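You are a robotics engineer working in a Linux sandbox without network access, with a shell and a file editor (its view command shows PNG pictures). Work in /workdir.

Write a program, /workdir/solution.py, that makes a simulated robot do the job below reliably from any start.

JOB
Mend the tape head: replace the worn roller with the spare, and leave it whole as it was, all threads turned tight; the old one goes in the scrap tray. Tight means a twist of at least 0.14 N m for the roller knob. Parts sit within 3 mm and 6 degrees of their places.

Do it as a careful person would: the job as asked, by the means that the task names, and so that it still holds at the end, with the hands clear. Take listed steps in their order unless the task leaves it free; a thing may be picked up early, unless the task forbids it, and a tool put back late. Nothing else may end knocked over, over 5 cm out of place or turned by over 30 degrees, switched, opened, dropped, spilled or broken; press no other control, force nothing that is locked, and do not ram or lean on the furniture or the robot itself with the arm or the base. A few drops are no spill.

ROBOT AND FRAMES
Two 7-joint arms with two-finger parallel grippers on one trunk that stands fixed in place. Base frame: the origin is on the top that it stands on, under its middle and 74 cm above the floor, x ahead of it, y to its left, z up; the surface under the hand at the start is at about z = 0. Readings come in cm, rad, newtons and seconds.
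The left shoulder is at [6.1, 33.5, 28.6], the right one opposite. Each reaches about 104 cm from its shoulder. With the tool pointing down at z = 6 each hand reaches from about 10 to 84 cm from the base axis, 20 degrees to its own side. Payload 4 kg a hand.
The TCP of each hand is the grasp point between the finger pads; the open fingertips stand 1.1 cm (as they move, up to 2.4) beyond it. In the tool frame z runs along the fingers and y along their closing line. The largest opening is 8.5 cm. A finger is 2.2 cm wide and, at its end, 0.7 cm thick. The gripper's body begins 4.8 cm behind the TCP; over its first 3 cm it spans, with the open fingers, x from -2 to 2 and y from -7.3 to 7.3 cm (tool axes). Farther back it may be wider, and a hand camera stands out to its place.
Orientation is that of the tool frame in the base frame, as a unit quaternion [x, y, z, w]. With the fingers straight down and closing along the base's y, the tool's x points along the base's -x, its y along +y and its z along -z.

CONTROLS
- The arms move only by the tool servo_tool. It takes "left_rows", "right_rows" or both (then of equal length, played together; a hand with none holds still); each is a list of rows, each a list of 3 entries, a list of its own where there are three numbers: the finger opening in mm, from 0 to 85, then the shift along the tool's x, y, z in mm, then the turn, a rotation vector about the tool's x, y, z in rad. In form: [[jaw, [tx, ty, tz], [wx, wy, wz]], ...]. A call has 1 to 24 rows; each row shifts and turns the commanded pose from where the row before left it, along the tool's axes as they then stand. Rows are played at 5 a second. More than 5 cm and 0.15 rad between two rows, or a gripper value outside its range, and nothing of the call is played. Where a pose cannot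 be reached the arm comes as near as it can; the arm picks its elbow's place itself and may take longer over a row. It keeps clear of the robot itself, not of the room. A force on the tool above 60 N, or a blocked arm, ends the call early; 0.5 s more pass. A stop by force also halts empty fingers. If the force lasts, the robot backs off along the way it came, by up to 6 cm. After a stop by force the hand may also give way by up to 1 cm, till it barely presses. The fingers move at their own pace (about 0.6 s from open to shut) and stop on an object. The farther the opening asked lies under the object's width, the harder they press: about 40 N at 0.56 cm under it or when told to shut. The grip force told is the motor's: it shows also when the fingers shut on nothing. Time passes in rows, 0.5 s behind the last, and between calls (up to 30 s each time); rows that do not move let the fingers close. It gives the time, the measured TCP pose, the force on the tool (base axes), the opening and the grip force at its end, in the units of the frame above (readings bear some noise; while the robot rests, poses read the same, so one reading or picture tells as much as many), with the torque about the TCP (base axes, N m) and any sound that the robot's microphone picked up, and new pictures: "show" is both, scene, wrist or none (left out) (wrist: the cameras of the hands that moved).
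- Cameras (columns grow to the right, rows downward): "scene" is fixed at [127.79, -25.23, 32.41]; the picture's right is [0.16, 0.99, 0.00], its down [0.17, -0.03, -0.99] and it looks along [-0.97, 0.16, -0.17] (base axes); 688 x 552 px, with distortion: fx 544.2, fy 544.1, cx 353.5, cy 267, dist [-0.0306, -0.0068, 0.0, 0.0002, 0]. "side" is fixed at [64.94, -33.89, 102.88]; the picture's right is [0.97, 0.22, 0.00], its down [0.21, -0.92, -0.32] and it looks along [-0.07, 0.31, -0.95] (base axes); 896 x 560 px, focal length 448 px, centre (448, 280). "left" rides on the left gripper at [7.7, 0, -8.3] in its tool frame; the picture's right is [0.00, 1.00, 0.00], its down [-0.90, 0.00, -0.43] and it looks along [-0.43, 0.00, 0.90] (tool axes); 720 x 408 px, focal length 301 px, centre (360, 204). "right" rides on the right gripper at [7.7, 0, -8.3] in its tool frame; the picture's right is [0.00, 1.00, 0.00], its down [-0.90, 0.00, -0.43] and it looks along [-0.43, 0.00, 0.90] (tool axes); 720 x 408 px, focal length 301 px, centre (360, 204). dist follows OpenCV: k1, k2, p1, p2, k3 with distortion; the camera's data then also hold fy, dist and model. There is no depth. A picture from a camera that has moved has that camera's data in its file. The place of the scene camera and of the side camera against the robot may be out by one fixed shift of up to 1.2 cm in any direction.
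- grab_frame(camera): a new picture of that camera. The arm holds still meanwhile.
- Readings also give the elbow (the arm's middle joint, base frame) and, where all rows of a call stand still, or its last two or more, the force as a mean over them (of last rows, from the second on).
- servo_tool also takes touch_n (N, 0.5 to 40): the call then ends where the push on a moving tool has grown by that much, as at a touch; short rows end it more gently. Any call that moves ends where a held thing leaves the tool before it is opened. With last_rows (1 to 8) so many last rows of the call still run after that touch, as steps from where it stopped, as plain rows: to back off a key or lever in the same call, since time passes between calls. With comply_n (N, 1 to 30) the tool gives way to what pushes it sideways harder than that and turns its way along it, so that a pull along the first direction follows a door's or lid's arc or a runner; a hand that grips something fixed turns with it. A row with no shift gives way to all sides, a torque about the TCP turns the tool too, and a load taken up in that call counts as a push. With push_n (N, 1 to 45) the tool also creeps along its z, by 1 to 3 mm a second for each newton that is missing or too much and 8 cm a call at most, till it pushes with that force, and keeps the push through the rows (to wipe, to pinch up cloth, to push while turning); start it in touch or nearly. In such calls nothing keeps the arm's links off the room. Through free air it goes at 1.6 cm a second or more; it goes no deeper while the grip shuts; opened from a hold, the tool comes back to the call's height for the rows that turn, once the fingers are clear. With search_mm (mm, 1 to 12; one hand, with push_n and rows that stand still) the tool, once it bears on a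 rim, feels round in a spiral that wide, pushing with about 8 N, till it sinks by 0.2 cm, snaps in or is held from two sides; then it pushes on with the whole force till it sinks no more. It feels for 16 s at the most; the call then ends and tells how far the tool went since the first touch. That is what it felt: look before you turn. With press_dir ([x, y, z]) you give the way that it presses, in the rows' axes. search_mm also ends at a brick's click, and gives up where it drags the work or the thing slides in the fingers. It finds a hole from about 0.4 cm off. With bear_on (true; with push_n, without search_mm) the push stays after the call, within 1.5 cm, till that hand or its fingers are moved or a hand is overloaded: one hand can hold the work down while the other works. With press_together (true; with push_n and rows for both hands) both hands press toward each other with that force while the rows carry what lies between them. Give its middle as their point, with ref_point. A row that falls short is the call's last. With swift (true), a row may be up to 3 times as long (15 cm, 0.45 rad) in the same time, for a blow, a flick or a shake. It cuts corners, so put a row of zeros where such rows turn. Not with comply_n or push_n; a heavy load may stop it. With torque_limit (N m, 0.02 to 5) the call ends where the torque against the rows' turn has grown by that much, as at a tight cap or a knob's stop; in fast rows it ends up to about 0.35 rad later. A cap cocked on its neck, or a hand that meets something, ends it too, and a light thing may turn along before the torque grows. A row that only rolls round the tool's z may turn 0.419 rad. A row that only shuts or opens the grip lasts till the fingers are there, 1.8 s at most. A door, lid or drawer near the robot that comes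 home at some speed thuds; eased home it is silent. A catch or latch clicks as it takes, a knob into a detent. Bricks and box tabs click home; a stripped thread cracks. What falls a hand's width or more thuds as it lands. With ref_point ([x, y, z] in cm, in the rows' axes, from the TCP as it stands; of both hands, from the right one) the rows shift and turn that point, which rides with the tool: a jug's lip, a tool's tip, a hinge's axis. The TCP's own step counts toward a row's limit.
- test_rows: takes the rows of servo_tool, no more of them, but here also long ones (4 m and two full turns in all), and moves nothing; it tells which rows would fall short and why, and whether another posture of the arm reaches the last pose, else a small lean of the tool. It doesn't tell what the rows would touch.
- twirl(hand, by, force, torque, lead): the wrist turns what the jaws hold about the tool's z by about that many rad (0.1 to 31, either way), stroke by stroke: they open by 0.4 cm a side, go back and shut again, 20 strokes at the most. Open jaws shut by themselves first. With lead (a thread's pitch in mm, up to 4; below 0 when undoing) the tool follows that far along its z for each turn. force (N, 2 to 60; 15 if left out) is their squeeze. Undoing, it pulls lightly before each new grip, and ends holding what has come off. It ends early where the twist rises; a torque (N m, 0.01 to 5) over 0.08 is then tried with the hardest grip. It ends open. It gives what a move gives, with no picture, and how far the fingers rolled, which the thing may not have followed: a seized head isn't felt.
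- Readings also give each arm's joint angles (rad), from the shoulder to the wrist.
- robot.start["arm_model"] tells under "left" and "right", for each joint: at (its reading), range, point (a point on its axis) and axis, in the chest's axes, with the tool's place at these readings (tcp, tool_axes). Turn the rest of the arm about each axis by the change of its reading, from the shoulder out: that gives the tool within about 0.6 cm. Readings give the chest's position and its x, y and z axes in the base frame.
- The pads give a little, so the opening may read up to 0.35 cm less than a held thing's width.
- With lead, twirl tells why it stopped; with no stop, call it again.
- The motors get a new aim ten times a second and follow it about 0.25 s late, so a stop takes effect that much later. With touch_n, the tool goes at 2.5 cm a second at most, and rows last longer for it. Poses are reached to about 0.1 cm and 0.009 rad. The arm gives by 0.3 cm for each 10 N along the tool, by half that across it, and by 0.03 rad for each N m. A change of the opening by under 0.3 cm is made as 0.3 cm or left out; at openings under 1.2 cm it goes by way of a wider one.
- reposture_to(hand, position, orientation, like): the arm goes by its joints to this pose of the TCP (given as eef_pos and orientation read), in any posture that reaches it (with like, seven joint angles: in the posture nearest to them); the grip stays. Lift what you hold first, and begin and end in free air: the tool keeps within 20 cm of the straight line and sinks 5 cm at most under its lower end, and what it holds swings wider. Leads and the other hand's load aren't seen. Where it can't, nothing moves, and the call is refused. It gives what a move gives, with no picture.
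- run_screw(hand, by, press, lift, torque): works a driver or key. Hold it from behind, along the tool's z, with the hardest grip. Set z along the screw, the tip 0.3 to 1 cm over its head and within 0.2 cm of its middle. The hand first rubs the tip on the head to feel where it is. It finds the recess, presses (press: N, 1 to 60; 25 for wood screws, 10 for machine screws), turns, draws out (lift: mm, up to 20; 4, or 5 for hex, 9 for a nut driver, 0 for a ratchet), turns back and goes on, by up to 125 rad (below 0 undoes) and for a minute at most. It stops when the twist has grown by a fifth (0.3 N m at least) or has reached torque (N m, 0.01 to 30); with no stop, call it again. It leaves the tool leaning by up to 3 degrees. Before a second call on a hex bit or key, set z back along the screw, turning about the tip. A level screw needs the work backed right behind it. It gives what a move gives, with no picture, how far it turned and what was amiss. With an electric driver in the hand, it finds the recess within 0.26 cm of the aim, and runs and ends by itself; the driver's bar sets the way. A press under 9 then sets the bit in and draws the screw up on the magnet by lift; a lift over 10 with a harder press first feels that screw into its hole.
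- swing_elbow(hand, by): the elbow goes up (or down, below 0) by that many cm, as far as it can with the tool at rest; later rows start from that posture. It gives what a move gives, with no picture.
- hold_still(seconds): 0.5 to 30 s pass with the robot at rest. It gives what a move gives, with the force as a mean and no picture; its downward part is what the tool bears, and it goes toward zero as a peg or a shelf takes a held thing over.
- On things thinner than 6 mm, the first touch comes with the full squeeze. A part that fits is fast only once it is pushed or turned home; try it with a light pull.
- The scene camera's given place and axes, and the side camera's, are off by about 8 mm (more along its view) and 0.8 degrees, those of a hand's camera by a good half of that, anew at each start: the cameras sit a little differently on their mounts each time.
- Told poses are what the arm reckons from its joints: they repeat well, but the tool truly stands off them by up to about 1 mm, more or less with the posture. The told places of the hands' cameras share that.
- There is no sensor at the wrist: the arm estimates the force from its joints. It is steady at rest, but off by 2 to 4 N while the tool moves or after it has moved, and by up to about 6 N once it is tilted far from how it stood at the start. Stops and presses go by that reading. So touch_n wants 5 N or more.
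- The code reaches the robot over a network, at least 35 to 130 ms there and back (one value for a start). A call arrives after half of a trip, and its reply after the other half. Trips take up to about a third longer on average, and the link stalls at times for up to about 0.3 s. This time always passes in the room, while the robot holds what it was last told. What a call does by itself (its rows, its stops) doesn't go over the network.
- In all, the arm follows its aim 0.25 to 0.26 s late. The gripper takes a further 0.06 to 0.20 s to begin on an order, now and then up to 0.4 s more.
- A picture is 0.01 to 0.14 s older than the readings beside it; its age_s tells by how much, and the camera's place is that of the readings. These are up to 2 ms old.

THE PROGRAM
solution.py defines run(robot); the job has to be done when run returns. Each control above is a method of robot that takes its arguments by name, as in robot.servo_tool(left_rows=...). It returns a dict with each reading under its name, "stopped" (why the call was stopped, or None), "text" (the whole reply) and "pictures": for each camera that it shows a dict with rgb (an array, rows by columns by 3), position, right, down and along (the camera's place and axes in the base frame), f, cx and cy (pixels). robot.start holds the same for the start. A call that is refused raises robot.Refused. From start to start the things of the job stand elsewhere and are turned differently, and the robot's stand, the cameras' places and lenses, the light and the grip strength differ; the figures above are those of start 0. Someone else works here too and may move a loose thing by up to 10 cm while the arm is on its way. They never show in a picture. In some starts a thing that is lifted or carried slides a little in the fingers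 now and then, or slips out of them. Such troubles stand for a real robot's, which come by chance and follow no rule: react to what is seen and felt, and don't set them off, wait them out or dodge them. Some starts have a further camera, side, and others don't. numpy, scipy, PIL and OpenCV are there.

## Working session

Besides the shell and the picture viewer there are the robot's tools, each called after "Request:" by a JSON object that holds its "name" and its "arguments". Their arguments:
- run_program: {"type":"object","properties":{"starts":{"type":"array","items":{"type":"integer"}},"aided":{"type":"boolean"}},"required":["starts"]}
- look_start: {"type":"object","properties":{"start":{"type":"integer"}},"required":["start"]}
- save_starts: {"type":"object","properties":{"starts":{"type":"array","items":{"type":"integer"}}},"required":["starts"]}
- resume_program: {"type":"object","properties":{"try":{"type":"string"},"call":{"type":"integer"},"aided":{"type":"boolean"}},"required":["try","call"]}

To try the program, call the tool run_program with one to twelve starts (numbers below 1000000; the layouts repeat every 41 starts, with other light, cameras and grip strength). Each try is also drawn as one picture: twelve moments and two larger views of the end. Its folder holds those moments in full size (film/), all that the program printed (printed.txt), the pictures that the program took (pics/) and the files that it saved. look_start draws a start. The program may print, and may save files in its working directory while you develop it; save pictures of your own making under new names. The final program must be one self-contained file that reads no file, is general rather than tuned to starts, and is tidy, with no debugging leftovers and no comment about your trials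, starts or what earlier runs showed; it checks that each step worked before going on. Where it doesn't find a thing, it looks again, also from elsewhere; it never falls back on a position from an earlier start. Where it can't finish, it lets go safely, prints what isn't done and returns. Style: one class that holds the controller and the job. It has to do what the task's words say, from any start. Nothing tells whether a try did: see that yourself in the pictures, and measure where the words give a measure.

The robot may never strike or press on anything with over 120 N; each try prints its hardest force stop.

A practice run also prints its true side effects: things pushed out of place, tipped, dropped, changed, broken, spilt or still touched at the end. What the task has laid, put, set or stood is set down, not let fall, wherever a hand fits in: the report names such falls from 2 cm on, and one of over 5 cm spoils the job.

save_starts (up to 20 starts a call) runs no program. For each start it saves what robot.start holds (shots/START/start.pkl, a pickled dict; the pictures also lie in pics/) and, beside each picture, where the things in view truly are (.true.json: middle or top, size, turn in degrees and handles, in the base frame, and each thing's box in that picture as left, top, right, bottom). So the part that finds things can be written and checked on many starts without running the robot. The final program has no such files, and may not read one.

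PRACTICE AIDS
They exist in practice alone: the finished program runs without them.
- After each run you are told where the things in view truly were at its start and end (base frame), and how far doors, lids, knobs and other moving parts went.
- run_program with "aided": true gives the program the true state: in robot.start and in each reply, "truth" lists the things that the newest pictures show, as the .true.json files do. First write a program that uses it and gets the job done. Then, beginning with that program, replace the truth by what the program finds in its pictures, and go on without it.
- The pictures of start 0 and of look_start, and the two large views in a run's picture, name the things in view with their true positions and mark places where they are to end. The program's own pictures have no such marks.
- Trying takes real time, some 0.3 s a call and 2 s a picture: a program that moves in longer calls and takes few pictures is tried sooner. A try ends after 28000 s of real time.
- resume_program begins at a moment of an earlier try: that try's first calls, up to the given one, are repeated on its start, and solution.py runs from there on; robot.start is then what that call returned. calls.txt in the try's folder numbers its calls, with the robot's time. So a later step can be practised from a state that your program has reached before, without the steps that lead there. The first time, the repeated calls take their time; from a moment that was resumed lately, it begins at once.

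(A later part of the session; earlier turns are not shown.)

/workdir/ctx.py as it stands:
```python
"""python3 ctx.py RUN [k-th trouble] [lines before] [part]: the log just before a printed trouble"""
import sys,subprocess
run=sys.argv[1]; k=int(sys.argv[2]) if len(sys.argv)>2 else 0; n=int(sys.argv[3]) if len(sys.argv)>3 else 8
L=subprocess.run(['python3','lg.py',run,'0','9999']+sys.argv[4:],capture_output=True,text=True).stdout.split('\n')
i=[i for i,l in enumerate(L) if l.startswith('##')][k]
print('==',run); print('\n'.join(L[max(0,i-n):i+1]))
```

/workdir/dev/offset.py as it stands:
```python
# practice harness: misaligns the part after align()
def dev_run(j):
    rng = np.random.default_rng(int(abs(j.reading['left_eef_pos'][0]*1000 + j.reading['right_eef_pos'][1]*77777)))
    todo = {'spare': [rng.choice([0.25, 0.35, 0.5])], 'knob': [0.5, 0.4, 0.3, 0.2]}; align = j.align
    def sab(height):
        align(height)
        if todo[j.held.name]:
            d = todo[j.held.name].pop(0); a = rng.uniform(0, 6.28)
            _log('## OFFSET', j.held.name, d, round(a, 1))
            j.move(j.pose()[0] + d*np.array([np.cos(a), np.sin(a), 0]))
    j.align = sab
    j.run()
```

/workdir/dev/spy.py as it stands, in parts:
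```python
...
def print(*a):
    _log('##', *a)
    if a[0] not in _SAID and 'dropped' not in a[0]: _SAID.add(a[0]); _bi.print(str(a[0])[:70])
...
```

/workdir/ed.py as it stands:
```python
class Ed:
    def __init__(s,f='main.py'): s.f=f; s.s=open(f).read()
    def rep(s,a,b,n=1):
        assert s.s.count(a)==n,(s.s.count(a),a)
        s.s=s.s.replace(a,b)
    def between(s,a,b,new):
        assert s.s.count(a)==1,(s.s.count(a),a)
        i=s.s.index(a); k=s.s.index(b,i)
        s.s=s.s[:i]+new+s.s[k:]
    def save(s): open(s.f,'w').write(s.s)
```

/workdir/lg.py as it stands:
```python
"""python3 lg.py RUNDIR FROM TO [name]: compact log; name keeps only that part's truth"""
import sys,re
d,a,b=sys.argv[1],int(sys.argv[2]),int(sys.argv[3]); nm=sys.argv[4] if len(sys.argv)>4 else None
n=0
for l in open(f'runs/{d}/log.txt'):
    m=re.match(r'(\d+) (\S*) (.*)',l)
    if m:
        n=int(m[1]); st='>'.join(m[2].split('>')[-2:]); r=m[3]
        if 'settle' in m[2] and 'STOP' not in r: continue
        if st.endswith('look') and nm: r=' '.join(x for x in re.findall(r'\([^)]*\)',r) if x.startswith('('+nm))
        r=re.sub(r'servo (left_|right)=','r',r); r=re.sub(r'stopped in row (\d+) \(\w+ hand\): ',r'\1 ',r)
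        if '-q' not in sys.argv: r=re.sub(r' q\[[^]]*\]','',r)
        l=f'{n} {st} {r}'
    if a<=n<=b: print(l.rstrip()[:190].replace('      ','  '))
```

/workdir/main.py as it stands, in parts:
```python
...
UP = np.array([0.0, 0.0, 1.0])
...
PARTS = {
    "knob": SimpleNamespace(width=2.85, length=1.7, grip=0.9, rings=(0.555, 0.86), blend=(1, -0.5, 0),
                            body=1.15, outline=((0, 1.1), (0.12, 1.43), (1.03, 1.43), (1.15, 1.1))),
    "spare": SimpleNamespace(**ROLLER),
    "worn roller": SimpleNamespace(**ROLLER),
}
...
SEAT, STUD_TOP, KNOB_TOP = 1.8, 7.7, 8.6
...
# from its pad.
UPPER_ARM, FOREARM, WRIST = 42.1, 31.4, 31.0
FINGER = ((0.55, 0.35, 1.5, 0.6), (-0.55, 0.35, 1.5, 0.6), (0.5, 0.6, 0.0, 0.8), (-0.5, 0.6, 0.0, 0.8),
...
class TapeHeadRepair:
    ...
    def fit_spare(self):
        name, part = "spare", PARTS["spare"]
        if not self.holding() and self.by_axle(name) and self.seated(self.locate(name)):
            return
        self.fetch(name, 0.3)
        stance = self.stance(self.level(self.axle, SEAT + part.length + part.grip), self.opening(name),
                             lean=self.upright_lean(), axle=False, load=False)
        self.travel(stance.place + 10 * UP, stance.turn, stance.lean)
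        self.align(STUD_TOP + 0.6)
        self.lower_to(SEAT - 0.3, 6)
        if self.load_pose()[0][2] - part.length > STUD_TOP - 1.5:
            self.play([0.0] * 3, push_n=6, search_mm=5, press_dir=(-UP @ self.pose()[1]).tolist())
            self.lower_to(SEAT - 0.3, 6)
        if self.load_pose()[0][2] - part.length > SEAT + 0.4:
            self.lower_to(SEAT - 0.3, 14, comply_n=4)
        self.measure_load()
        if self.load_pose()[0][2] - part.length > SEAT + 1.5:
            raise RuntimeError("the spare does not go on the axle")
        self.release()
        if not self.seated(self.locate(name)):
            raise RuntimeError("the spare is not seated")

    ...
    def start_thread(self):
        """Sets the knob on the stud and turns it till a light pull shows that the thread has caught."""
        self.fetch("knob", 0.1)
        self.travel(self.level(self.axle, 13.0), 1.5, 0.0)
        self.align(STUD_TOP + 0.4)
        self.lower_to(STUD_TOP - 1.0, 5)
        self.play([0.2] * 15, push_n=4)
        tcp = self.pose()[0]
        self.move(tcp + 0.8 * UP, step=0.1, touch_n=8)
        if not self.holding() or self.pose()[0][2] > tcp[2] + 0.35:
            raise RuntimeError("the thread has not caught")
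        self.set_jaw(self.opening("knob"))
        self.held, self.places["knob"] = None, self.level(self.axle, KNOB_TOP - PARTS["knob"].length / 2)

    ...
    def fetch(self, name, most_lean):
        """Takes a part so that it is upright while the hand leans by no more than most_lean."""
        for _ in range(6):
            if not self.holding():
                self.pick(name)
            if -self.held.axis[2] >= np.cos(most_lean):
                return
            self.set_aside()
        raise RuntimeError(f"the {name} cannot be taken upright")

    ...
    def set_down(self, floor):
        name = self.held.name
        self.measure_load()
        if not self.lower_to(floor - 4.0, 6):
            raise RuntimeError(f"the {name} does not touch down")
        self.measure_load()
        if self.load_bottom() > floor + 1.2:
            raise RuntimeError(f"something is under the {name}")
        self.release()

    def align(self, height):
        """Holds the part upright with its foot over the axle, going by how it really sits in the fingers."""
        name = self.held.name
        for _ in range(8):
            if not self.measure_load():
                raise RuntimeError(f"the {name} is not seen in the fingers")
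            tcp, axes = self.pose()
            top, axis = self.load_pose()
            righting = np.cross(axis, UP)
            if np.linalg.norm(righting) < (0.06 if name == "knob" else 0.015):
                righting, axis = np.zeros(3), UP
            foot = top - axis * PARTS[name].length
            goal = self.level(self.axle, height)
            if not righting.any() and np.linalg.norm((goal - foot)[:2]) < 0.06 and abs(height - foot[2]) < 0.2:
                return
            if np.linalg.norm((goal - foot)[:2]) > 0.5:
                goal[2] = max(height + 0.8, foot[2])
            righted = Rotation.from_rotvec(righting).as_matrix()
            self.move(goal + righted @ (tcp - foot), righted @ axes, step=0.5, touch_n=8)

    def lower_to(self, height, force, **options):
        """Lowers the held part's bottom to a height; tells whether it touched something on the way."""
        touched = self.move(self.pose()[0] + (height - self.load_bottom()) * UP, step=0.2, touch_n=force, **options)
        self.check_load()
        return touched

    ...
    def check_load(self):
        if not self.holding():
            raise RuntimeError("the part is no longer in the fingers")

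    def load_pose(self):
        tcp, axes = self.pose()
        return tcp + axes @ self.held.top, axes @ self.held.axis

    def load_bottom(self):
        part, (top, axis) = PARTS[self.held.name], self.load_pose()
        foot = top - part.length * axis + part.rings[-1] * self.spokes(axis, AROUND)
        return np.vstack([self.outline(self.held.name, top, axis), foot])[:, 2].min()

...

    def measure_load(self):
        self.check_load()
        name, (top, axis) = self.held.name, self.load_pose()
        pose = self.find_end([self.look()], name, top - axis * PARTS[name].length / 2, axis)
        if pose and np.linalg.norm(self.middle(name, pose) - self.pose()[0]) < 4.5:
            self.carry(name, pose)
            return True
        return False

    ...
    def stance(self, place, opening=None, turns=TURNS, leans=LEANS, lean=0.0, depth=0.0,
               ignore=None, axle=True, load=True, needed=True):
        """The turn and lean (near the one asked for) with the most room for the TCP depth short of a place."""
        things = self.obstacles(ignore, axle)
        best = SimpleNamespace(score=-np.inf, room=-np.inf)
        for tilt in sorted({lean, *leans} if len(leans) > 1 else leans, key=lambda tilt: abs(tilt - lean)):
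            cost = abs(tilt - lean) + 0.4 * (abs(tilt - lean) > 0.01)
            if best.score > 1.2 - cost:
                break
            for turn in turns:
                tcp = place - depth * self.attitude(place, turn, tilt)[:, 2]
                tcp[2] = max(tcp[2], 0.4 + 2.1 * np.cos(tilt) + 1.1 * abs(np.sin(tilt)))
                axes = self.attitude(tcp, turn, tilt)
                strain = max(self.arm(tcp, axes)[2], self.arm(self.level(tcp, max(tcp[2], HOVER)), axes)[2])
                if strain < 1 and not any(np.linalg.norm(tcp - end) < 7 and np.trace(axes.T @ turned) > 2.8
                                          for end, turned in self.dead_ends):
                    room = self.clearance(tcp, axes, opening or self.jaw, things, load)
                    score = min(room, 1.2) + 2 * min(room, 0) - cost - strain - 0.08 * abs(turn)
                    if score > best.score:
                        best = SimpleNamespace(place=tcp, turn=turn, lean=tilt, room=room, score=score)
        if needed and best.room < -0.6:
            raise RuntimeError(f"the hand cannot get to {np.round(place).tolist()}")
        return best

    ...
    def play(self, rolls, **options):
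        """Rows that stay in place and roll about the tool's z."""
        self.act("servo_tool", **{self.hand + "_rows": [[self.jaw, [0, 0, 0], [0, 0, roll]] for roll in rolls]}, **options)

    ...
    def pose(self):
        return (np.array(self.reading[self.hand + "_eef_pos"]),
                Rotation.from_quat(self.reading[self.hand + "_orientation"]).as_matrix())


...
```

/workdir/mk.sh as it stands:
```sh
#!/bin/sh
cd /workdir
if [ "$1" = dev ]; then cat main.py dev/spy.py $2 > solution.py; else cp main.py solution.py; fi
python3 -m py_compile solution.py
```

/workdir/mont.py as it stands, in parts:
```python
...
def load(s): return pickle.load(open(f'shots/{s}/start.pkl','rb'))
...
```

```bash
cd /workdir && cat > t11.py <<'EOF'
"""thread attempts: lateral error (by own estimate), foot height after touch / after turning, caught?"""
import sys,re,glob,numpy as np
for f in sorted(glob.glob(f'runs/{sys.argv[1]}*/log.txt')):
    L=open(f).read().split('\n'); ax=np.array(eval(re.search(r'axle (\[.*?\])',L[-2])[1]))
    P=lambda l:np.array(eval(re.search(r' p(\[.*?\])',l)[1])); tcp=off=None; out=[]
    for i,l in enumerate(L):
        if ' p[' in l: tcp=P(l)
        if 'find_end {' in l or 'find_ring {' in l: off=np.array(eval(re.search(r'top: (\[.*?\])',l)[1]))-tcp
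        if 'start_thread>lower_to' in l: a=tcp+off-ax
        if 'start_thread servo' in l and 'push' in l:
            b=tcp+off-ax; ok='not caught' not in L[i+2]
            out.append(f"({a[0]:.2f},{a[1]:.2f},{a[2]-1.7:.2f}>{b[0]:.2f},{b[1]:.2f},{b[2]-1.7:.2f}){'OK' if ok else ''}")
    print(f[5:16],*out[-5:])
EOF
python3 t11.py 018; python3 t11.py 016
```

```text
018_start10 (0.53,-0.19,7.78>0.48,-0.18,7.78) (0.03,0.43,7.79>0.07,0.41,7.79) (-0.10,0.20,7.77>-0.14,0.23,7.51) (0.26,0.10,7.73>0.26,0.07,7.73) (0.03,-0.02,7.67>0.00,-0.07,7.49)OK
018_start11 (0.27,0.12,7.38>0.35,0.09,7.39) (0.19,0.12,7.42>0.33,0.00,7.45) (0.06,0.00,7.40>0.16,-0.06,7.44) (0.02,0.03,7.40>0.02,0.05,7.11) (0.02,-0.03,7.40>0.14,-0.08,7.42)OK
018_start18 (0.41,0.31,7.77>0.49,0.31,7.76) (0.36,0.01,7.84>0.45,-0.06,7.80) (-0.22,-0.17,7.84>-0.21,-0.12,7.83) (-0.18,-0.13,7.83>-0.07,-0.10,7.78) (0.01,-0.05,7.51>0.05,-0.12,7.46)OK
018_start19 (-0.11,0.50,7.73>-0.05,0.49,7.73) (-0.20,-0.23,7.71>-0.27,0.12,7.38)OK
018_start23 (0.33,-0.40,7.62>0.29,-0.42,7.63) (0.01,0.36,7.63>0.05,0.41,7.63) (-0.18,0.36,7.62>-0.06,0.35,7.65) (0.21,-0.03,7.64>0.26,-0.05,7.64) (-0.05,0.04,7.64>-0.10,0.14,7.33)OK
018_start25 (-0.16,0.51,7.65>-0.14,0.48,7.62) (-0.32,-0.17,7.64>-0.31,-0.14,7.62) (0.07,-0.29,7.64>0.11,-0.33,7.64) (-0.06,-0.08,7.35>0.07,0.16,7.31)OK
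018_start28 (0.55,-0.07,7.53>0.68,-0.14,7.52) (-0.32,-0.24,7.47>-0.16,-0.14,7.48) (0.27,-0.09,7.48>0.40,-0.08,7.47) (-0.06,0.16,7.49>0.13,0.24,7.46) (0.02,0.06,7.48>0.06,-0.13,7.15)OK
018_start33 (0.52,0.13,7.57>0.52,0.12,7.58) (0.28,0.27,7.57>0.29,0.36,7.59) (-0.12,-0.28,7.58>-0.11,-0.28,7.57) (0.18,-0.04,7.32>0.17,-0.02,7.28)OK
018_start34 (0.08,0.44,7.59>0.23,0.47,7.59) (0.14,-0.39,7.57>0.09,-0.16,7.26)OK
018_start35 (-0.51,-0.09,7.78>-0.46,-0.08,7.78) (0.38,0.21,7.86>0.47,0.13,7.86) (0.07,0.29,7.81>0.14,0.27,7.80) (-0.13,-0.15,7.80>-0.09,-0.17,7.51)OK
018_start39 (-0.46,-0.22,7.69>-0.42,-0.21,7.68) (0.38,-0.02,7.68>0.43,0.00,7.69) (-0.25,-0.03,7.72>-0.13,0.06,7.43)OK
018_start40 (-0.04,0.04,8.11>-0.01,-0.01,8.12) (-0.03,-0.02,8.12>-0.09,-0.02,8.12) (0.00,0.02,8.53>-0.02,-0.07,8.52) (0.02,-0.05,8.75>-0.02,-0.14,8.76) (0.02,-0.08,8.98>0.01,-0.15,9.00)
016_start0/ (-0.03,0.02,7.58>0.12,-0.22,7.53)OK
016_start12 (0.00,0.02,7.51>-0.06,0.19,7.44)OK
016_start13 (-0.01,-0.05,7.55>0.00,-0.01,7.50)OK
016_start14 (0.03,-0.04,7.41>-0.05,0.09,7.33)OK
016_start19
016_start20 (-0.03,-0.01,7.49>0.01,-0.05,7.45)OK
016_start24 (0.02,0.04,7.70>-0.04,-0.21,7.35)OK
016_start3/ (0.07,-0.15,7.34>0.04,-0.02,7.28)OK
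016_start33
016_start36
016_start5/ (-0.01,-0.03,7.44>-0.05,0.05,7.41)OK
016_start7/ (-0.05,-0.01,7.53>0.00,0.09,7.49)OK
```

```bash
cd /workdir && for s in 23 39 25; do python3 ctx.py 018_start$s 1 11 spare | cut -c1-230; done; python3 lg.py 018_start11 0 999 spare | grep -a -A7 'OFFSET spare' | cut -c1-230
```

```text
== 018_start23
163 align>move r7 touch=8 t401 p[46.53,-9.05,11.63] F[-0.7,0.1,1.3] Tz-0.04 g3.99/21.0
164 measure_load>look (spare,[46.5,-9.0,10.7],0,58.0)
  find_end {top: [46.56,-9.05,13.17],axis: [0.0,-0.0,1.0]}
## OFFSET spare 0.25 0.6
165 fit_spare>move r1 t402 p[46.75,-8.93,11.75] F[-1.4,0.6,1.9] Tz-0.06 g3.99/21.0
166 lower_to>move r24 touch=6 t403 p[46.78,-8.9,11.23] F[-2.2,0.4,2.5] Tz0.03 g3.99/21.3 STOP 6 the force on the tool changed by as muc
167 fit_spare r3 push_=6 searc=5 t408 p[46.46,-8.82,10.34] F[-1.0,-0.1,2.5] Tz-0.24 g3.99/22.0 STOP 3 it sank and bears again, or is held fro the right tool went since the first touch: [-0.3
168 lower_to>move r24 touch=6 t409 p[46.44,-8.82,10.34] F[-1.2,0.8,2.6] Tz-0.26 g3.99/21.4 STOP 3 the force on the tool changed by as muc
169 lower_to>move r24 touch=14 compl=4 t411 p[46.41,-8.83,10.34] F[-1.6,0.6,3.0] Tz-0.02 g3.99/21.8 STOP 5 the force on the tool changed by as muc
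170 measure_load>look (spare,[46.4,-8.8,9.4],0,58.0)
  find_end {top: [46.49,-8.84,11.86],axis: [0.01,0.01,1.0]}
## fit_spare: the spare does not go on the axle
== 018_start39
144 align>move r1 touch=8 t391 p[20.91,8.42,11.53] F[1.2,0.0,0.8] Tz0.07 g3.86/38.6
145 measure_load>look (spare,[20.9,8.4,10.6],3,-92.0)
  find_end {top: [21.04,8.46,13.24],axis: [-0.01,-0.01,1.0]}
## OFFSET spare 0.35 1.4
146 fit_spare>move r1 t392 p[21.0,8.67,11.49] F[0.9,0.0,-0.1] Tz-0.09 g3.86/38.4
147 lower_to>move r24 touch=6 t393 p[21.01,8.65,11.29] F[0.6,-0.3,1.3] Tz-0.04 g3.86/38.7 STOP 4 the force on the tool changed by as muc
148 fit_spare r3 push_=6 searc=5 t401 p[20.92,8.39,8.11] F[0.3,0.6,0.8] Tz-0.01 g3.86/38.3 STOP 3 it sank and bears again, or is held fro the right tool went since the first touch: [-0.11, -
149 lower_to>move r17 touch=6 t402 p[20.92,8.39,8.07] F[0.4,0.7,0.2] Tz-0.01 g3.86/38.0 STOP 3 the force on the tool changed by as muc
150 lower_to>move r17 touch=14 compl=4 t404 p[20.92,8.38,7.66] F[0.3,1.9,-3.5] Tz-0.13 g3.86/38.5 STOP 6 the force on the tool changed by as muc
151 measure_load>look (spare,[21.0,8.4,6.7],4,-93.0)
  find_end {top: [21.09,8.59,9.47],axis: [-0.01,-0.0,1.0]}
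## fit_spare: the spare does not go on the axle
== 018_start25
143 align>move r1 touch=8 t388 p[58.69,8.96,11.82] F[1.3,0.0,-1.0] Tz0.2 g3.96/26.5
144 measure_load>look (spare,[58.7,9.0,10.9],1,118.0)
  find_end {top: [58.56,9.04,13.29],axis: [-0.0,-0.01,1.0]}
## OFFSET spare 0.5 5.7
145 fit_spare>move r1 t389 p[59.01,8.71,11.82] F[1.0,-0.3,-0.4] Tz0.08 g3.96/26.9
146 lower_to>move r24 touch=6 t391 p[59.06,8.66,11.2] F[0.3,0.7,2.0] Tz0.3 g3.96/26.5 STOP 6 the force on the tool changed by as much
147 fit_spare r3 push_=6 searc=5 t401 p[58.61,9.19,10.28] F[-0.9,0.7,0.9] Tz0.15 g3.96/27.4 STOP 3 it sank and bears again, or is held from the left tool went since the first touch: [-0.47, 
148 lower_to>move r24 touch=6 t402 p[58.59,9.19,10.28] F[-1.1,1.2,0.4] Tz0.08 g3.96/27.0 STOP 4 the force on the tool changed by as much
149 lower_to>move r24 touch=14 compl=4 t404 p[58.57,9.2,10.28] F[-2.1,1.0,0.8] Tz0.12 g3.96/27.4 STOP 6 the force on the tool changed by as much
150 measure_load>look (spare,[58.6,9.2,9.4],0,118.0)
  find_end {top: [58.49,9.3,11.78],axis: [0.01,0.01,1.0]}
## fit_spare: the spare does not go on the axle
## OFFSET spare 0.5 1.8
144 fit_spare>move r1 t393 p[58.4,9.33,11.95] F[-1.6,-1.1,-1.9] Tz0.06 g3.96/42.2
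145 lower_to>move r24 touch=6 t395 p[58.44,9.35,11.21] F[-2.1,1.5,-1.0] Tz-0.14 g3.96/42.6 STOP 7 the force on the tool changed by as much
146 fit_spare r3 push_=6 searc=5 t400 p[58.2,9.13,10.26] F[-1.6,-0.1,0.0] Tz-0.02 g3.96/42.0 STOP 3 it sank and bears again, or is held from the left tool went since the first touch: [-0.24,
147 lower_to>move r24 touch=6 t401 p[58.2,9.13,10.26] F[-1.5,0.0,-0.2] Tz0.0 g3.96/42.0 STOP 3 the force on the tool changed by as much
148 lower_to>move r24 touch=14 compl=4 t406 p[58.26,8.96,5.64] F[-0.5,-2.2,0.6] Tz0.0 g3.96/42.0
149 lower_to>move r2 touch=14 compl=4 t407 p[58.29,8.99,5.28] F[0.3,-5.1,2.6] Tz-0.09 g3.96/42.6
150 measure_load>look (spare,[58.5,9.0,4.4],1,41.0)
```

```bash
cd /workdir && cat > e3.py <<'EOF'
from ed import Ed
e=Ed()
e.between('''        if self.load_pose()[0][2] - part.length > STUD_TOP - 1.5:''','''            raise RuntimeError("the spare does not go on''','''        for _ in ("stud", "axle's shoulder"):
            if self.load_bottom() > STUD_TOP - 1.5:
                self.feel_in()
                self.lower_to(SEAT - 0.3, 6)
        if self.load_bottom() > SEAT + 0.4:
            self.lower_to(SEAT - 0.3, 14, comply_n=4)
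        self.measure_load()
        if self.load_bottom() > SEAT + 1.5:
''')
e.rep('''        self.lower_to(STUD_TOP - 1.0, 5)
''','''        self.lower_to(STUD_TOP - 1.0, 5)
        self.feel_in()
''')
e.rep('''            if -self.held.axis[2] >= np.cos(most_lean):
''','''            if -self.held.axis[2] >= np.cos(most_lean) and not self.rides_high():
''')
e.rep('''        if self.load_bottom() > floor + 1.2:
''','''        tcp, axes = self.pose()
        if min(self.load_bottom(), (tcp + FINGERTIPS * axes[:, 2])[2]) > floor + 1.2:
''')
e.rep('''                raise RuntimeError(f"the {name} is not seen in the fingers")
''','''                raise RuntimeError(f"the {name} is not seen in the fingers")
            if self.rides_high():
                raise RuntimeError(f"the {name} has slid up in the fingers")
''')
e.rep('''    def lower_to(self, height''','''    def feel_in(self):
        """Rubs the held part round on the pin under it till its bore slips over."""
        self.play([0.0] * 3, push_n=5, search_mm=5, press_dir=(-UP @ self.pose()[1]).tolist())
        self.check_load()

    def lower_to(self, height''')
e.rep('''    def measure_load(self):''','''    def rides_high(self):
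        """Whether the part sits so deep in the hand that the fingertips would land before it."""
        return self.held.top[2] < PARTS[self.held.name].grip - 0.65

    def measure_load(self):''')
e.rep("self.pose()[0]) < 4.5:","self.pose()[0]) < PARTS[name].length / 2 + 3.2:")
e.rep("UPPER_ARM, FOREARM, WRIST = 42.1, 31.4, 31.0","UPPER_ARM, FOREARM, WRIST, FINGERTIPS = 42.1, 31.4, 31.0, 2.3")
e.rep("0.4 + 2.1 * np.cos(tilt)","0.2 + FINGERTIPS * np.cos(tilt)")
e.rep("+ 1.1 * abs(np.sin(tilt)))","+ 1.2 * abs(np.sin(tilt)))")
e.save()
e=Ed('dev/offset.py')
e.rep("'knob': [0.5, 0.4, 0.3, 0.2]","'knob': [rng.choice([0.0, 0.25, 0.4])]")
e.save()
EOF
python3 e3.py && ./mk.sh dev dev/offset.py
```

```text
(no output)
```

Request:
{"name": "run_program", "arguments": {"starts": [40,31,17,27,38,30,6,8,15,26,29,32], "aided": true}}

```text
start 40: the program ran to its end; ended at 663 s after 224 calls; force stops 0; side effects: none; picture: runs/019_start40/film.png
truly, at the start (base frame, cm): spare middle [43.3, 20.1, 2.5], turned -160.0 degrees; wiping roller middle [41.5, 9.0, 4.3], turned 180.0 degrees; roller knob middle [58.5, 9.0, 7.8], turned 180.0 degrees; roller knob middle [41.5, 9.0, 7.8], turned 180.0 degrees; worn roller middle [58.5, 9.0, 4.3], turned 180.0 degrees; scrap tray top [75.9, 16.3, 0.4], turned -158.0 degrees; tape head leaflet middle [58.9, -19.7, 13.3], turned -174.0 degrees
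truly, at the end (base frame, cm): spare middle [58.5, 9.0, 4.3], turned -163.0 degrees; wiping roller middle [41.5, 9.0, 4.3], turned 180.0 degrees; roller knob middle [58.5, 9.0, 7.8], turned 122.0 degrees; roller knob middle [41.5, 9.0, 7.8], turned 180.0 degrees; worn roller middle [75.9, 16.1, 2.9], turned 177.0 degrees; scrap tray top [75.9, 16.3, 0.4], turned -158.0 degrees
The knob held a twist of 0.39 N m.
The tape head is mended.

start 31: the program ran to its end; ended at 717 s after 277 calls; force stops 0; side effects: none; picture: runs/019_start31/film.png
truly, at the start (base frame, cm): spare middle [78.7, -8.3, 2.5], turned 115.0 degrees; wiping roller middle [68.5, -9.0, 4.3], turned 0.0 degrees; roller knob middle [51.5, -9.0, 7.8], turned 0.0 degrees; roller knob middle [68.5, -9.0, 7.8], turned 0.0 degrees; worn roller middle [51.5, -9.0, 4.3], turned 0.0 degrees; scrap tray top [31.5, -3.1, 0.4], turned 3.0 degrees; tape head leaflet middle [53.8, 19.8, 13.3], turned 9.0 degrees; scrap tray middle [31.5, -3.1, 1.5], turned 3.0 degrees
truly, at the end (base frame, cm): spare middle [51.5, -8.9, 4.3], turned 125.0 degrees; wiping roller middle [68.5, -9.0, 4.3], turned 0.0 degrees; roller knob middle [51.5, -9.0, 7.8], turned -67.0 degrees; roller knob middle [68.5, -9.0, 7.8], turned 0.0 degrees; worn roller middle [31.0, -3.9, 2.9], turned 21.0 degrees; scrap tray top [31.5, -3.1, 0.4], turned 3.0 degrees
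The knob held a twist of 0.29 N m.
The tape head is mended.

start 17: the program ran to its end; ended at 647 s after 211 calls; force stops 0; side effects: none; picture: runs/019_start17/film.png
truly, at the start (base frame, cm): spare middle [65.1, -15.7, 2.5], turned 166.0 degrees; wiping roller middle [73.5, -9.0, 4.3], turned 0.0 degrees; roller knob middle [56.5, -9.0, 7.8], turned 0.0 degrees; roller knob middle [73.5, -9.0, 7.8], turned 0.0 degrees; worn roller middle [56.5, -9.0, 4.3], turned 0.0 degrees; scrap tray top [39.4, -7.5, 0.4], turned 33.0 degrees; scrap tray middle [39.4, -7.5, 1.5], turned 33.0 degrees
truly, at the end (base frame, cm): spare middle [56.5, -9.0, 4.3], turned 175.0 degrees; wiping roller middle [73.5, -9.0, 4.3], turned 0.0 degrees; roller knob middle [56.5, -9.0, 7.8], turned -54.0 degrees; roller knob middle [73.5, -9.0, 7.8], turned 0.0 degrees; worn roller middle [38.9, -8.0, 2.9], turned 46.0 degrees; scrap tray top [39.4, -7.5, 0.4], turned 33.0 degrees
The knob held a twist of 0.36 N m.
The tape head is mended.

start 27: the program ran to its end; ended at 661 s after 216 calls; force stops 0; side effects: none; picture: runs/019_start27/film.png
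truly, at the start (base frame, cm): spare middle [62.4, -13.5, 2.5], turned 137.0 degrees; wiping roller middle [68.5, -9.0, 4.3], turned 0.0 degrees; roller knob middle [51.5, -9.0, 7.8], turned 0.0 degrees; roller knob middle [68.5, -9.0, 7.8], turned 0.0 degrees; worn roller middle [51.5, -9.0, 4.3], turned 0.0 degrees; scrap tray top [33.6, -10.8, 0.4], turned -14.0 degrees; tape head leaflet middle [64.2, 19.7, 13.3], turned -18.0 degrees; scrap tray middle [33.6, -10.8, 1.5], turned -14.0 degrees
truly, at the end (base frame, cm): spare middle [51.5, -9.0, 4.3], turned 145.0 degrees; wiping roller middle [68.5, -9.0, 4.3], turned 0.0 degrees; roller knob middle [51.5, -9.0, 7.8], turned -52.0 degrees; roller knob middle [68.5, -9.0, 7.8], turned 0.0 degrees; worn roller middle [33.1, -10.9, 2.9], turned 11.0 degrees; scrap tray top [33.6, -10.8, 0.4], turned -14.0 degrees
The knob held a twist of 0.36 N m.
The tape head is mended.

start 38: the program ran to its end; ended at 650 s after 217 calls; force stops 0; side effects: none; picture: runs/019_start38/film.png
truly, at the start (base frame, cm): spare middle [63.2, -15.7, 2.5], turned -98.0 degrees; wiping roller middle [68.5, -9.0, 4.3], turned 0.0 degrees; roller knob middle [51.5, -9.0, 7.8], turned 0.0 degrees; roller knob middle [68.5, -9.0, 7.8], turned 0.0 degrees; worn roller middle [51.5, -9.0, 4.3], turned 0.0 degrees; scrap tray top [37.6, -0.2, 0.4], turned 0.0 degrees; scrap tray middle [37.6, -0.2, 1.5], turned 0.0 degrees; tape head leaflet middle [67.7, 27.2, 13.3], turned -17.0 degrees
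truly, at the end (base frame, cm): spare middle [51.5, -9.0, 4.3], turned -87.0 degrees; wiping roller middle [68.5, -9.0, 4.3], turned 0.0 degrees; roller knob middle [51.5, -9.0, 7.8], turned -52.0 degrees; roller knob middle [68.5, -9.0, 7.8], turned 0.0 degrees; worn roller middle [37.1, -0.9, 2.9], turned 18.0 degrees; scrap tray top [37.6, -0.2, 0.4], turned 0.0 degrees
The knob held a twist of 0.43 N m.
The tape head is mended.

start 30: the program ran to its end; ended at 691 s after 248 calls; force stops 0; side effects: none; picture: runs/019_start30/film.png
truly, at the start (base frame, cm): spare middle [73.9, 6.0, 2.5], turned 30.0 degrees; wiping roller middle [68.5, -9.0, 4.3], turned 0.0 degrees; roller knob middle [51.5, -9.0, 7.8], turned 0.0 degrees; roller knob middle [68.5, -9.0, 7.8], turned 0.0 degrees; worn roller middle [51.5, -9.0, 4.3], turned 0.0 degrees; scrap tray top [27.4, 2.3, 0.4], turned 35.0 degrees; tape head leaflet middle [63.9, 28.4, 13.3], turned -9.0 degrees; scrap tray middle [27.4, 2.3, 1.5], turned 35.0 degrees
truly, at the end (base frame, cm): spare middle [51.6, -9.0, 4.3], turned 33.0 degrees; wiping roller middle [68.5, -9.0, 4.3], turned 0.0 degrees; roller knob middle [51.5, -9.0, 7.8], turned -66.0 degrees; roller knob middle [68.5, -9.0, 7.8], turned 0.0 degrees; worn roller middle [27.1, 2.1, 2.9], turned 54.0 degrees; scrap tray top [27.4, 2.3, 0.4], turned 35.0 degrees
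The knob held a twist of 0.36 N m.
The tape head is mended.

start 6: the program ran to its end; ended at 661 s after 246 calls; force stops 0; side effects: none; picture: runs/019_start6/film.png
truly, at the start (base frame, cm): spare middle [70.2, -2.1, 2.5], turned -71.0 degrees; wiping roller middle [63.5, -14.0, 4.3], turned 0.0 degrees; roller knob middle [46.5, -14.0, 7.8], turned 0.0 degrees; roller knob middle [63.5, -14.0, 7.8], turned 0.0 degrees; worn roller middle [46.5, -14.0, 4.3], turned 0.0 degrees; scrap tray top [33.3, -16.2, 0.4], turned -1.0 degrees; tape head leaflet middle [59.2, 20.4, 13.3], turned 5.0 degrees; scrap tray middle [33.3, -16.2, 1.5], turned -1.0 degrees
truly, at the end (base frame, cm): spare middle [46.5, -14.0, 4.3], turned -71.0 degrees; wiping roller middle [63.5, -14.0, 4.3], turned 0.0 degrees; roller knob middle [46.5, -14.0, 7.8], turned -55.0 degrees; roller knob middle [63.5, -14.0, 7.8], turned 0.0 degrees; worn roller middle [33.0, -17.0, 2.9], turned 17.0 degrees; scrap tray top [33.3, -16.2, 0.4], turned -1.0 degrees
The knob held a twist of 0.39 N m.
The tape head is mended.

start 8: the program ran to its end; ended at 653 s after 219 calls; force stops 0; side effects: none; picture: runs/019_start8/film.png
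truly, at the start (base frame, cm): spare middle [76.0, -6.5, 2.5], turned -90.0 degrees; wiping roller middle [68.5, -9.0, 4.3], turned 0.0 degrees; roller knob middle [51.5, -9.0, 7.8], turned 0.0 degrees; roller knob middle [68.5, -9.0, 7.8], turned 0.0 degrees; worn roller middle [51.5, -9.0, 4.3], turned 0.0 degrees; scrap tray top [26.4, -1.6, 0.4], turned -8.0 degrees; tape head leaflet middle [57.1, 21.2, 13.3], turned -14.0 degrees; scrap tray middle [26.4, -1.6, 1.5], turned -8.0 degrees
truly, at the end (base frame, cm): spare middle [51.5, -9.0, 4.3], turned -77.0 degrees; wiping roller middle [68.5, -9.0, 4.3], turned 0.0 degrees; roller knob middle [51.5, -9.0, 7.8], turned -52.0 degrees; roller knob middle [68.5, -9.0, 7.8], turned 0.0 degrees; worn roller middle [26.1, -2.1, 2.9], turned 30.0 degrees; scrap tray top [26.4, -1.6, 0.4], turned -8.0 degrees
The knob held a twist of 0.38 N m.
The tape head is mended.

start 15: the program ran to its end; ended at 671 s after 224 calls; force stops 0; side effects: none; picture: runs/019_start15/film.png
truly, at the start (base frame, cm): spare middle [71.8, -21.2, 2.5], turned 63.0 degrees; wiping roller middle [68.5, -14.0, 4.3], turned 0.0 degrees; roller knob middle [51.5, -14.0, 7.8], turned 0.0 degrees; roller knob middle [68.5, -14.0, 7.8], turned 0.0 degrees; worn roller middle [51.5, -14.0, 4.3], turned 0.0 degrees; scrap tray top [27.4, -5.6, 0.4], turned 1.0 degrees; tape head leaflet middle [61.9, 15.6, 13.3], turned 2.0 degrees; scrap tray middle [27.4, -5.6, 1.5], turned 1.0 degrees
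truly, at the end (base frame, cm): spare middle [51.5, -14.0, 4.3], turned 98.0 degrees; wiping roller middle [68.5, -14.0, 4.3], turned 0.0 degrees; roller knob middle [51.5, -14.0, 7.8], turned -46.0 degrees; roller knob middle [68.5, -14.0, 7.8], turned 0.0 degrees; worn roller middle [26.9, -6.1, 2.9], turned 30.0 degrees; scrap tray top [27.4, -5.6, 0.4], turned 1.0 degrees
The knob held a twist of 0.35 N m.
The tape head is mended.

start 26: the program ran to its end; ended at 642 s after 219 calls; force stops 0; side effects: none; picture: runs/019_start26/film.png
truly, at the start (base frame, cm): spare middle [74.4, -17.0, 2.5], turned -80.0 degrees; wiping roller middle [63.5, -14.0, 4.3], turned 0.0 degrees; roller knob middle [46.5, -14.0, 7.8], turned 0.0 degrees; roller knob middle [63.5, -14.0, 7.8], turned 0.0 degrees; worn roller middle [46.5, -14.0, 4.3], turned 0.0 degrees; scrap tray top [23.6, -17.5, 0.4], turned -27.0 degrees; tape head leaflet middle [68.0, 17.8, 13.3], turned 7.0 degrees; scrap tray middle [23.6, -17.5, 1.5], turned -27.0 degrees
truly, at the end (base frame, cm): spare middle [46.5, -14.0, 4.3], turned -74.0 degrees; wiping roller middle [63.5, -14.0, 4.3], turned 0.0 degrees; roller knob middle [46.5, -14.0, 7.8], turned -45.0 degrees; roller knob middle [63.5, -14.0, 7.8], turned 0.0 degrees; worn roller middle [22.8, -18.1, 2.9], turned 11.0 degrees; scrap tray top [23.6, -17.5, 0.4], turned -27.0 degrees
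The knob held a twist of 0.36 N m.
The tape head is mended.

start 29: the program ran to its end; ended at 661 s after 225 calls; force stops 0; side effects: none; picture: runs/019_start29/film.png
truly, at the start (base frame, cm): spare middle [74.1, -14.8, 2.5], turned -4.0 degrees; wiping roller middle [68.5, -9.0, 4.3], turned 0.0 degrees; roller knob middle [51.5, -9.0, 7.8], turned 0.0 degrees; roller knob middle [68.5, -9.0, 7.8], turned 0.0 degrees; worn roller middle [51.5, -9.0, 4.3], turned 0.0 degrees; scrap tray top [26.1, 0.1, 0.4], turned 22.0 degrees; tape head leaflet middle [68.4, 24.7, 13.3], turned -1.0 degrees; scrap tray middle [26.1, 0.1, 1.5], turned 22.0 degrees
truly, at the end (base frame, cm): spare middle [51.5, -9.0, 4.3], turned 19.0 degrees; wiping roller middle [68.5, -9.0, 4.3], turned 0.0 degrees; roller knob middle [51.5, -9.0, 7.8], turned -65.0 degrees; roller knob middle [68.5, -9.0, 7.8], turned 0.0 degrees; worn roller middle [26.1, 0.1, 2.9], turned 37.0 degrees; scrap tray top [26.1, 0.1, 0.4], turned 22.0 degrees
The knob held a twist of 0.36 N m.
The tape head is mended.

start 32: the program ran to its end; ended at 636 s after 214 calls; force stops 0; side effects: none; picture: runs/019_start32/film.png
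truly, at the start (base frame, cm): spare middle [76.2, -5.8, 2.5], turned 72.0 degrees; wiping roller middle [63.5, -9.0, 4.3], turned 0.0 degrees; roller knob middle [46.5, -9.0, 7.8], turned 0.0 degrees; roller knob middle [63.5, -9.0, 7.8], turned 0.0 degrees; worn roller middle [46.5, -9.0, 4.3], turned 0.0 degrees; scrap tray top [33.5, -11.2, 0.4], turned 33.0 degrees; tape head leaflet middle [64.8, 20.8, 13.3], turned -15.0 degrees; scrap tray middle [33.5, -11.2, 1.5], turned 33.0 degrees
truly, at the end (base frame, cm): spare middle [46.5, -9.0, 4.3], turned 80.0 degrees; wiping roller middle [63.5, -9.0, 4.3], turned 0.0 degrees; roller knob middle [46.5, -9.0, 7.8], turned -50.0 degrees; roller knob middle [63.5, -9.0, 7.8], turned 0.0 degrees; worn roller middle [33.2, -12.1, 2.9], turned -32.0 degrees; scrap tray top [33.5, -11.2, 0.4], turned 33.0 degrees
The knob held a twist of 0.40 N m.
The tape head is mended.
```

```bash
cd /workdir && cat > t12.py <<'EOF'
"""final knob yaw minus yaw at landing (0 = at the hard stop; + = short of it)"""
import sys,glob,pickle,numpy as np,re
for r in sorted(glob.glob(f'runs/{sys.argv[1]}*')):
    a=b=None
    for f in sorted(glob.glob(r+'/v*.pkl')):
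        d=pickle.load(open(f,'rb'))
        if 'fit_knob' not in d['stack']: continue
        ks=sorted([t for t in d['truth'] if t['name']=='roller knob' and 'centre' in t],key=lambda t:np.linalg.norm((t['centre']-d['pose'][0])[:2]))
        if 'align' in d['stack']: a=ks[0]['yaw']
        elif ks: b=ks[0]['yaw']
    L=open(r+'/log.txt').read()
    print(r[5:], None if a is None else (b-a+180)%360-180, re.findall('OFFSET knob (\S+)',L), 'snug steps',L.count('snug_knob servo'), re.findall(r'start_thread>feel_in.*?STOP (.{0,75})',L), re.findall(r'since the first touch: (\[.*?\])',L)[-1:])
EOF
python3 t12.py 019 2>&1 | grep -v Warn
```

```text
  print(r[5:], None if a is None else (b-a+180)%360-180, re.findall('OFFSET knob (\S+)',L), 'snug steps',L.count('snug_knob servo'), re.findall(r'start_thread>feel_in.*?STOP (.{0,75})',L), re.findall(r'since the first touch: (\[.*?\])',L)[-1:])
019_start15 -1.0 ['0.25'] snug steps 16 ['stopped in row 3 (right hand): it sank and bears again, or is held fro the '] ['[0.19, -0.2, -0.33]']
019_start17 -1.0 ['0.25'] snug steps 5 ['stopped in row 3 (right hand): it sank and bears again, or is held fro the '] ['[-0.13, -0.35, -0.32]']
019_start26 -1.0 ['0.25'] snug steps 8 ['stopped in row 3 (right hand): it sank and bears again, or is held fro the '] ['[0.04, -0.17, -0.31]']
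019_start27 -1.0 ['0.4'] snug steps 4 ['stopped in row 3 (right hand): it sank and bears again, or is held fro the '] ['[-0.03, -0.37, -0.33]']
019_start29 -14.0 ['0.0'] snug steps 15 [] ['[0.02, 0.03, 0.0]']
019_start30 -15.0 ['0.0'] snug steps 11 [] ['[-0.02, 0.01, -0.03]']
019_start31 -16.0 ['0.0'] snug steps 30 [] ['[-0.08, -0.07, -0.01]']
019_start32 -1.0 ['0.25'] snug steps 4 ['stopped in row 3 (right hand): it sank and bears again, or is held fro the '] ['[-0.15, -0.25, -0.32]']
019_start38 -1.0 ['0.0'] snug steps 6 [] ['[-0.01, -0.02, -0.04]']
019_start40 -1.0 ['0.0'] snug steps 13 [] ['[0.01, 0.01, -0.09]']
019_start6 0.0 ['0.25'] snug steps 6 ['stopped in row 3 (right hand): it sank and bears again, or is held fro the '] ['[-0.11, -0.36, -0.28]']
019_start8 0.0 ['0.25'] snug steps 7 ['stopped in row 3 (right hand): it sank and bears again, or is held fro the '] ['[-0.16, 0.01, -0.31]']
```

View /workdir/runs/019_start31/film.png

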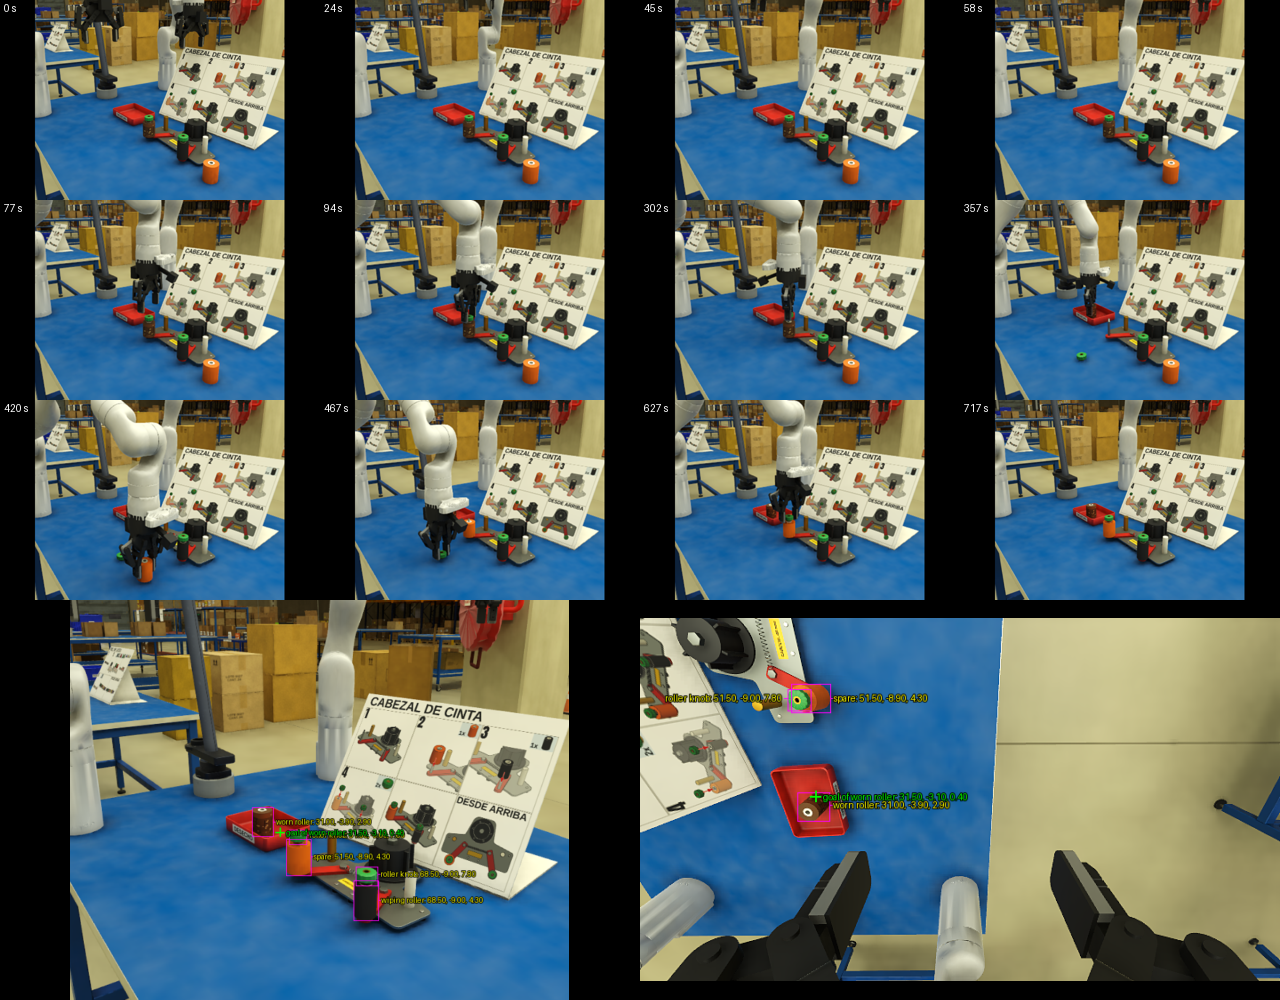

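```bash
cd /workdir && for s in 31 30 29 15 40; do echo "$s: $(grep -a 'snug_knob' runs/019_start$s/log.txt | grep -ao 'Tz[-0-9.]*' | sed s/Tz// | tr '\n' ' ')"; done; python3 lg.py 019_start31 0 999 roll | grep -a -A14 'OFFSET knob' | cut -c1-260; grep -a 'feel_in' runs/019_start31/log.txt | tail -1
```

```text
31: -0.2 -0.2 -0.21 0.15 0.14 0.31 0.25 0.16 0.12 0.12 0.0 -0.1 0.04 0.25 0.29 0.31 0.32 0.23 0.19 0.25 0.23 0.24 0.14 0.15 0.22 0.13 0.15 0.11 -0.06 0.13 0.07 0.15 0.29 -0.17 
30: -0.05 -0.1 0.2 0.31 0.29 0.34 0.26 0.25 0.27 0.27 0.37 0.38 0.42 0.0 
29: -0.29 -0.25 0.01 0.1 0.18 0.04 0.0 -0.21 -0.06 -0.15 -0.04 0.09 0.27 0.24 0.39 0.47 0.33 -0.13 
15: -0.09 -0.17 0.28 0.41 0.3 0.29 0.3 0.24 0.24 0.23 0.26 0.24 0.14 0.21 0.26 0.28 0.39 0.49 0.01 
40: 0.0 0.0 -0.04 0.35 0.27 0.22 0.18 0.41 0.04 0.09 0.16 0.25 0.34 0.34 0.4 0.46 0.0 
## OFFSET knob 0.0 5.8
221 start_thread>move r1 t476 p[51.5,-8.94,10.85] F[-0.7,-0.9,0.1] Tz-0.12 g2.81/29.2
222 lower_to>move r8 touch=5 t477 p[51.53,-9.02,10.11] F[1.4,0.3,-0.1] Tz-0.17 g2.81/29.1 STOP 5 the force on the tool changed by as muc
223 start_thread>feel_in r3 push_=5 searc=5 t494 p[51.44,-9.1,10.09] F[5.5,5.1,6.6] Tz-0.26 g2.81/29.1  the right tool went since the first touch: [-0.08, -0.07, -0.01]
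224 fit_knob>start_thread r15 push_=4 t500 p[51.49,-9.02,9.96] F[5.0,6.6,5.2] Tz-0.06 g2.81/28.5
225 start_thread>move r9 touch=8 t501 p[51.49,-9.02,9.96] F[0.7,2.0,0.4] Tz-0.11 g2.81/28.9 STOP 3 the force on the tool changed by as muc
226 start_thread>set_jaw r2 t502 p[51.49,-9.03,9.96] F[0.2,-0.1,-0.3] Tz-0.21 g4.49/0.0
227 fit_knob>straddle_knob r14 t506 p[51.48,-9.11,9.45] F[1.4,-0.4,0.7] Tz-0.25 g4.49/0.1
228 fit_knob twirl by=13.0 lead=1.0 torqu=0.3 t566 p[51.55,-9.02,9.43] F[0.9,0.1,0.3] Tz0.04 g4.21/0.1  fingers rolled: 13.003 | strokes: 6
229 fit_knob>straddle_knob r5 t567 p[51.46,-9.13,9.43] F[-0.4,-0.8,0.2] Tz-0.1 g4.49/0.0
230 fit_knob twirl by=13.0 lead=1.0 torqu=0.3 t627 p[51.51,-9.03,9.39] F[-0.4,-0.7,1.7] Tz-0.07 g4.21/0.1  fingers rolled: 13.003 | strokes: 6
231 fit_knob>straddle_knob r5 t628 p[51.49,-9.1,9.49] F[-0.2,1.7,0.9] Tz-0.18 g4.52/0.1
232 fit_knob twirl by=13.0 lead=1.0 torqu=0.3 t672 p[51.56,-9.06,9.41] F[0.4,-1.2,2.2] Tz-0.13 g4.25/0.1 STOP the twist at the wrist rose to the torque asked for fingers rolled: 8.657 | stro
233 snug_knob>straddle_knob r15 t675 p[51.56,-9.05,9.55] F[-0.1,0.2,0.8] Tz-0.2 g4.56/0.0
235 squeeze>set_jaw r2 t678 p[51.48,-9.05,9.6] F[-0.2,-0.1,3.0] Tz-0.21 g2.89/29.4
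223 fit_knob>start_thread>feel_in servo right=3 push_=5 searc=5 t494 p[51.44,-9.1,10.09] F[5.5,5.1,6.6] Tz-0.26 g2.81/29.1 q[-0.5,0.4,0.9,1.1]  the right tool went since the first touch: [-0.08, -0.07, -0.01]
```

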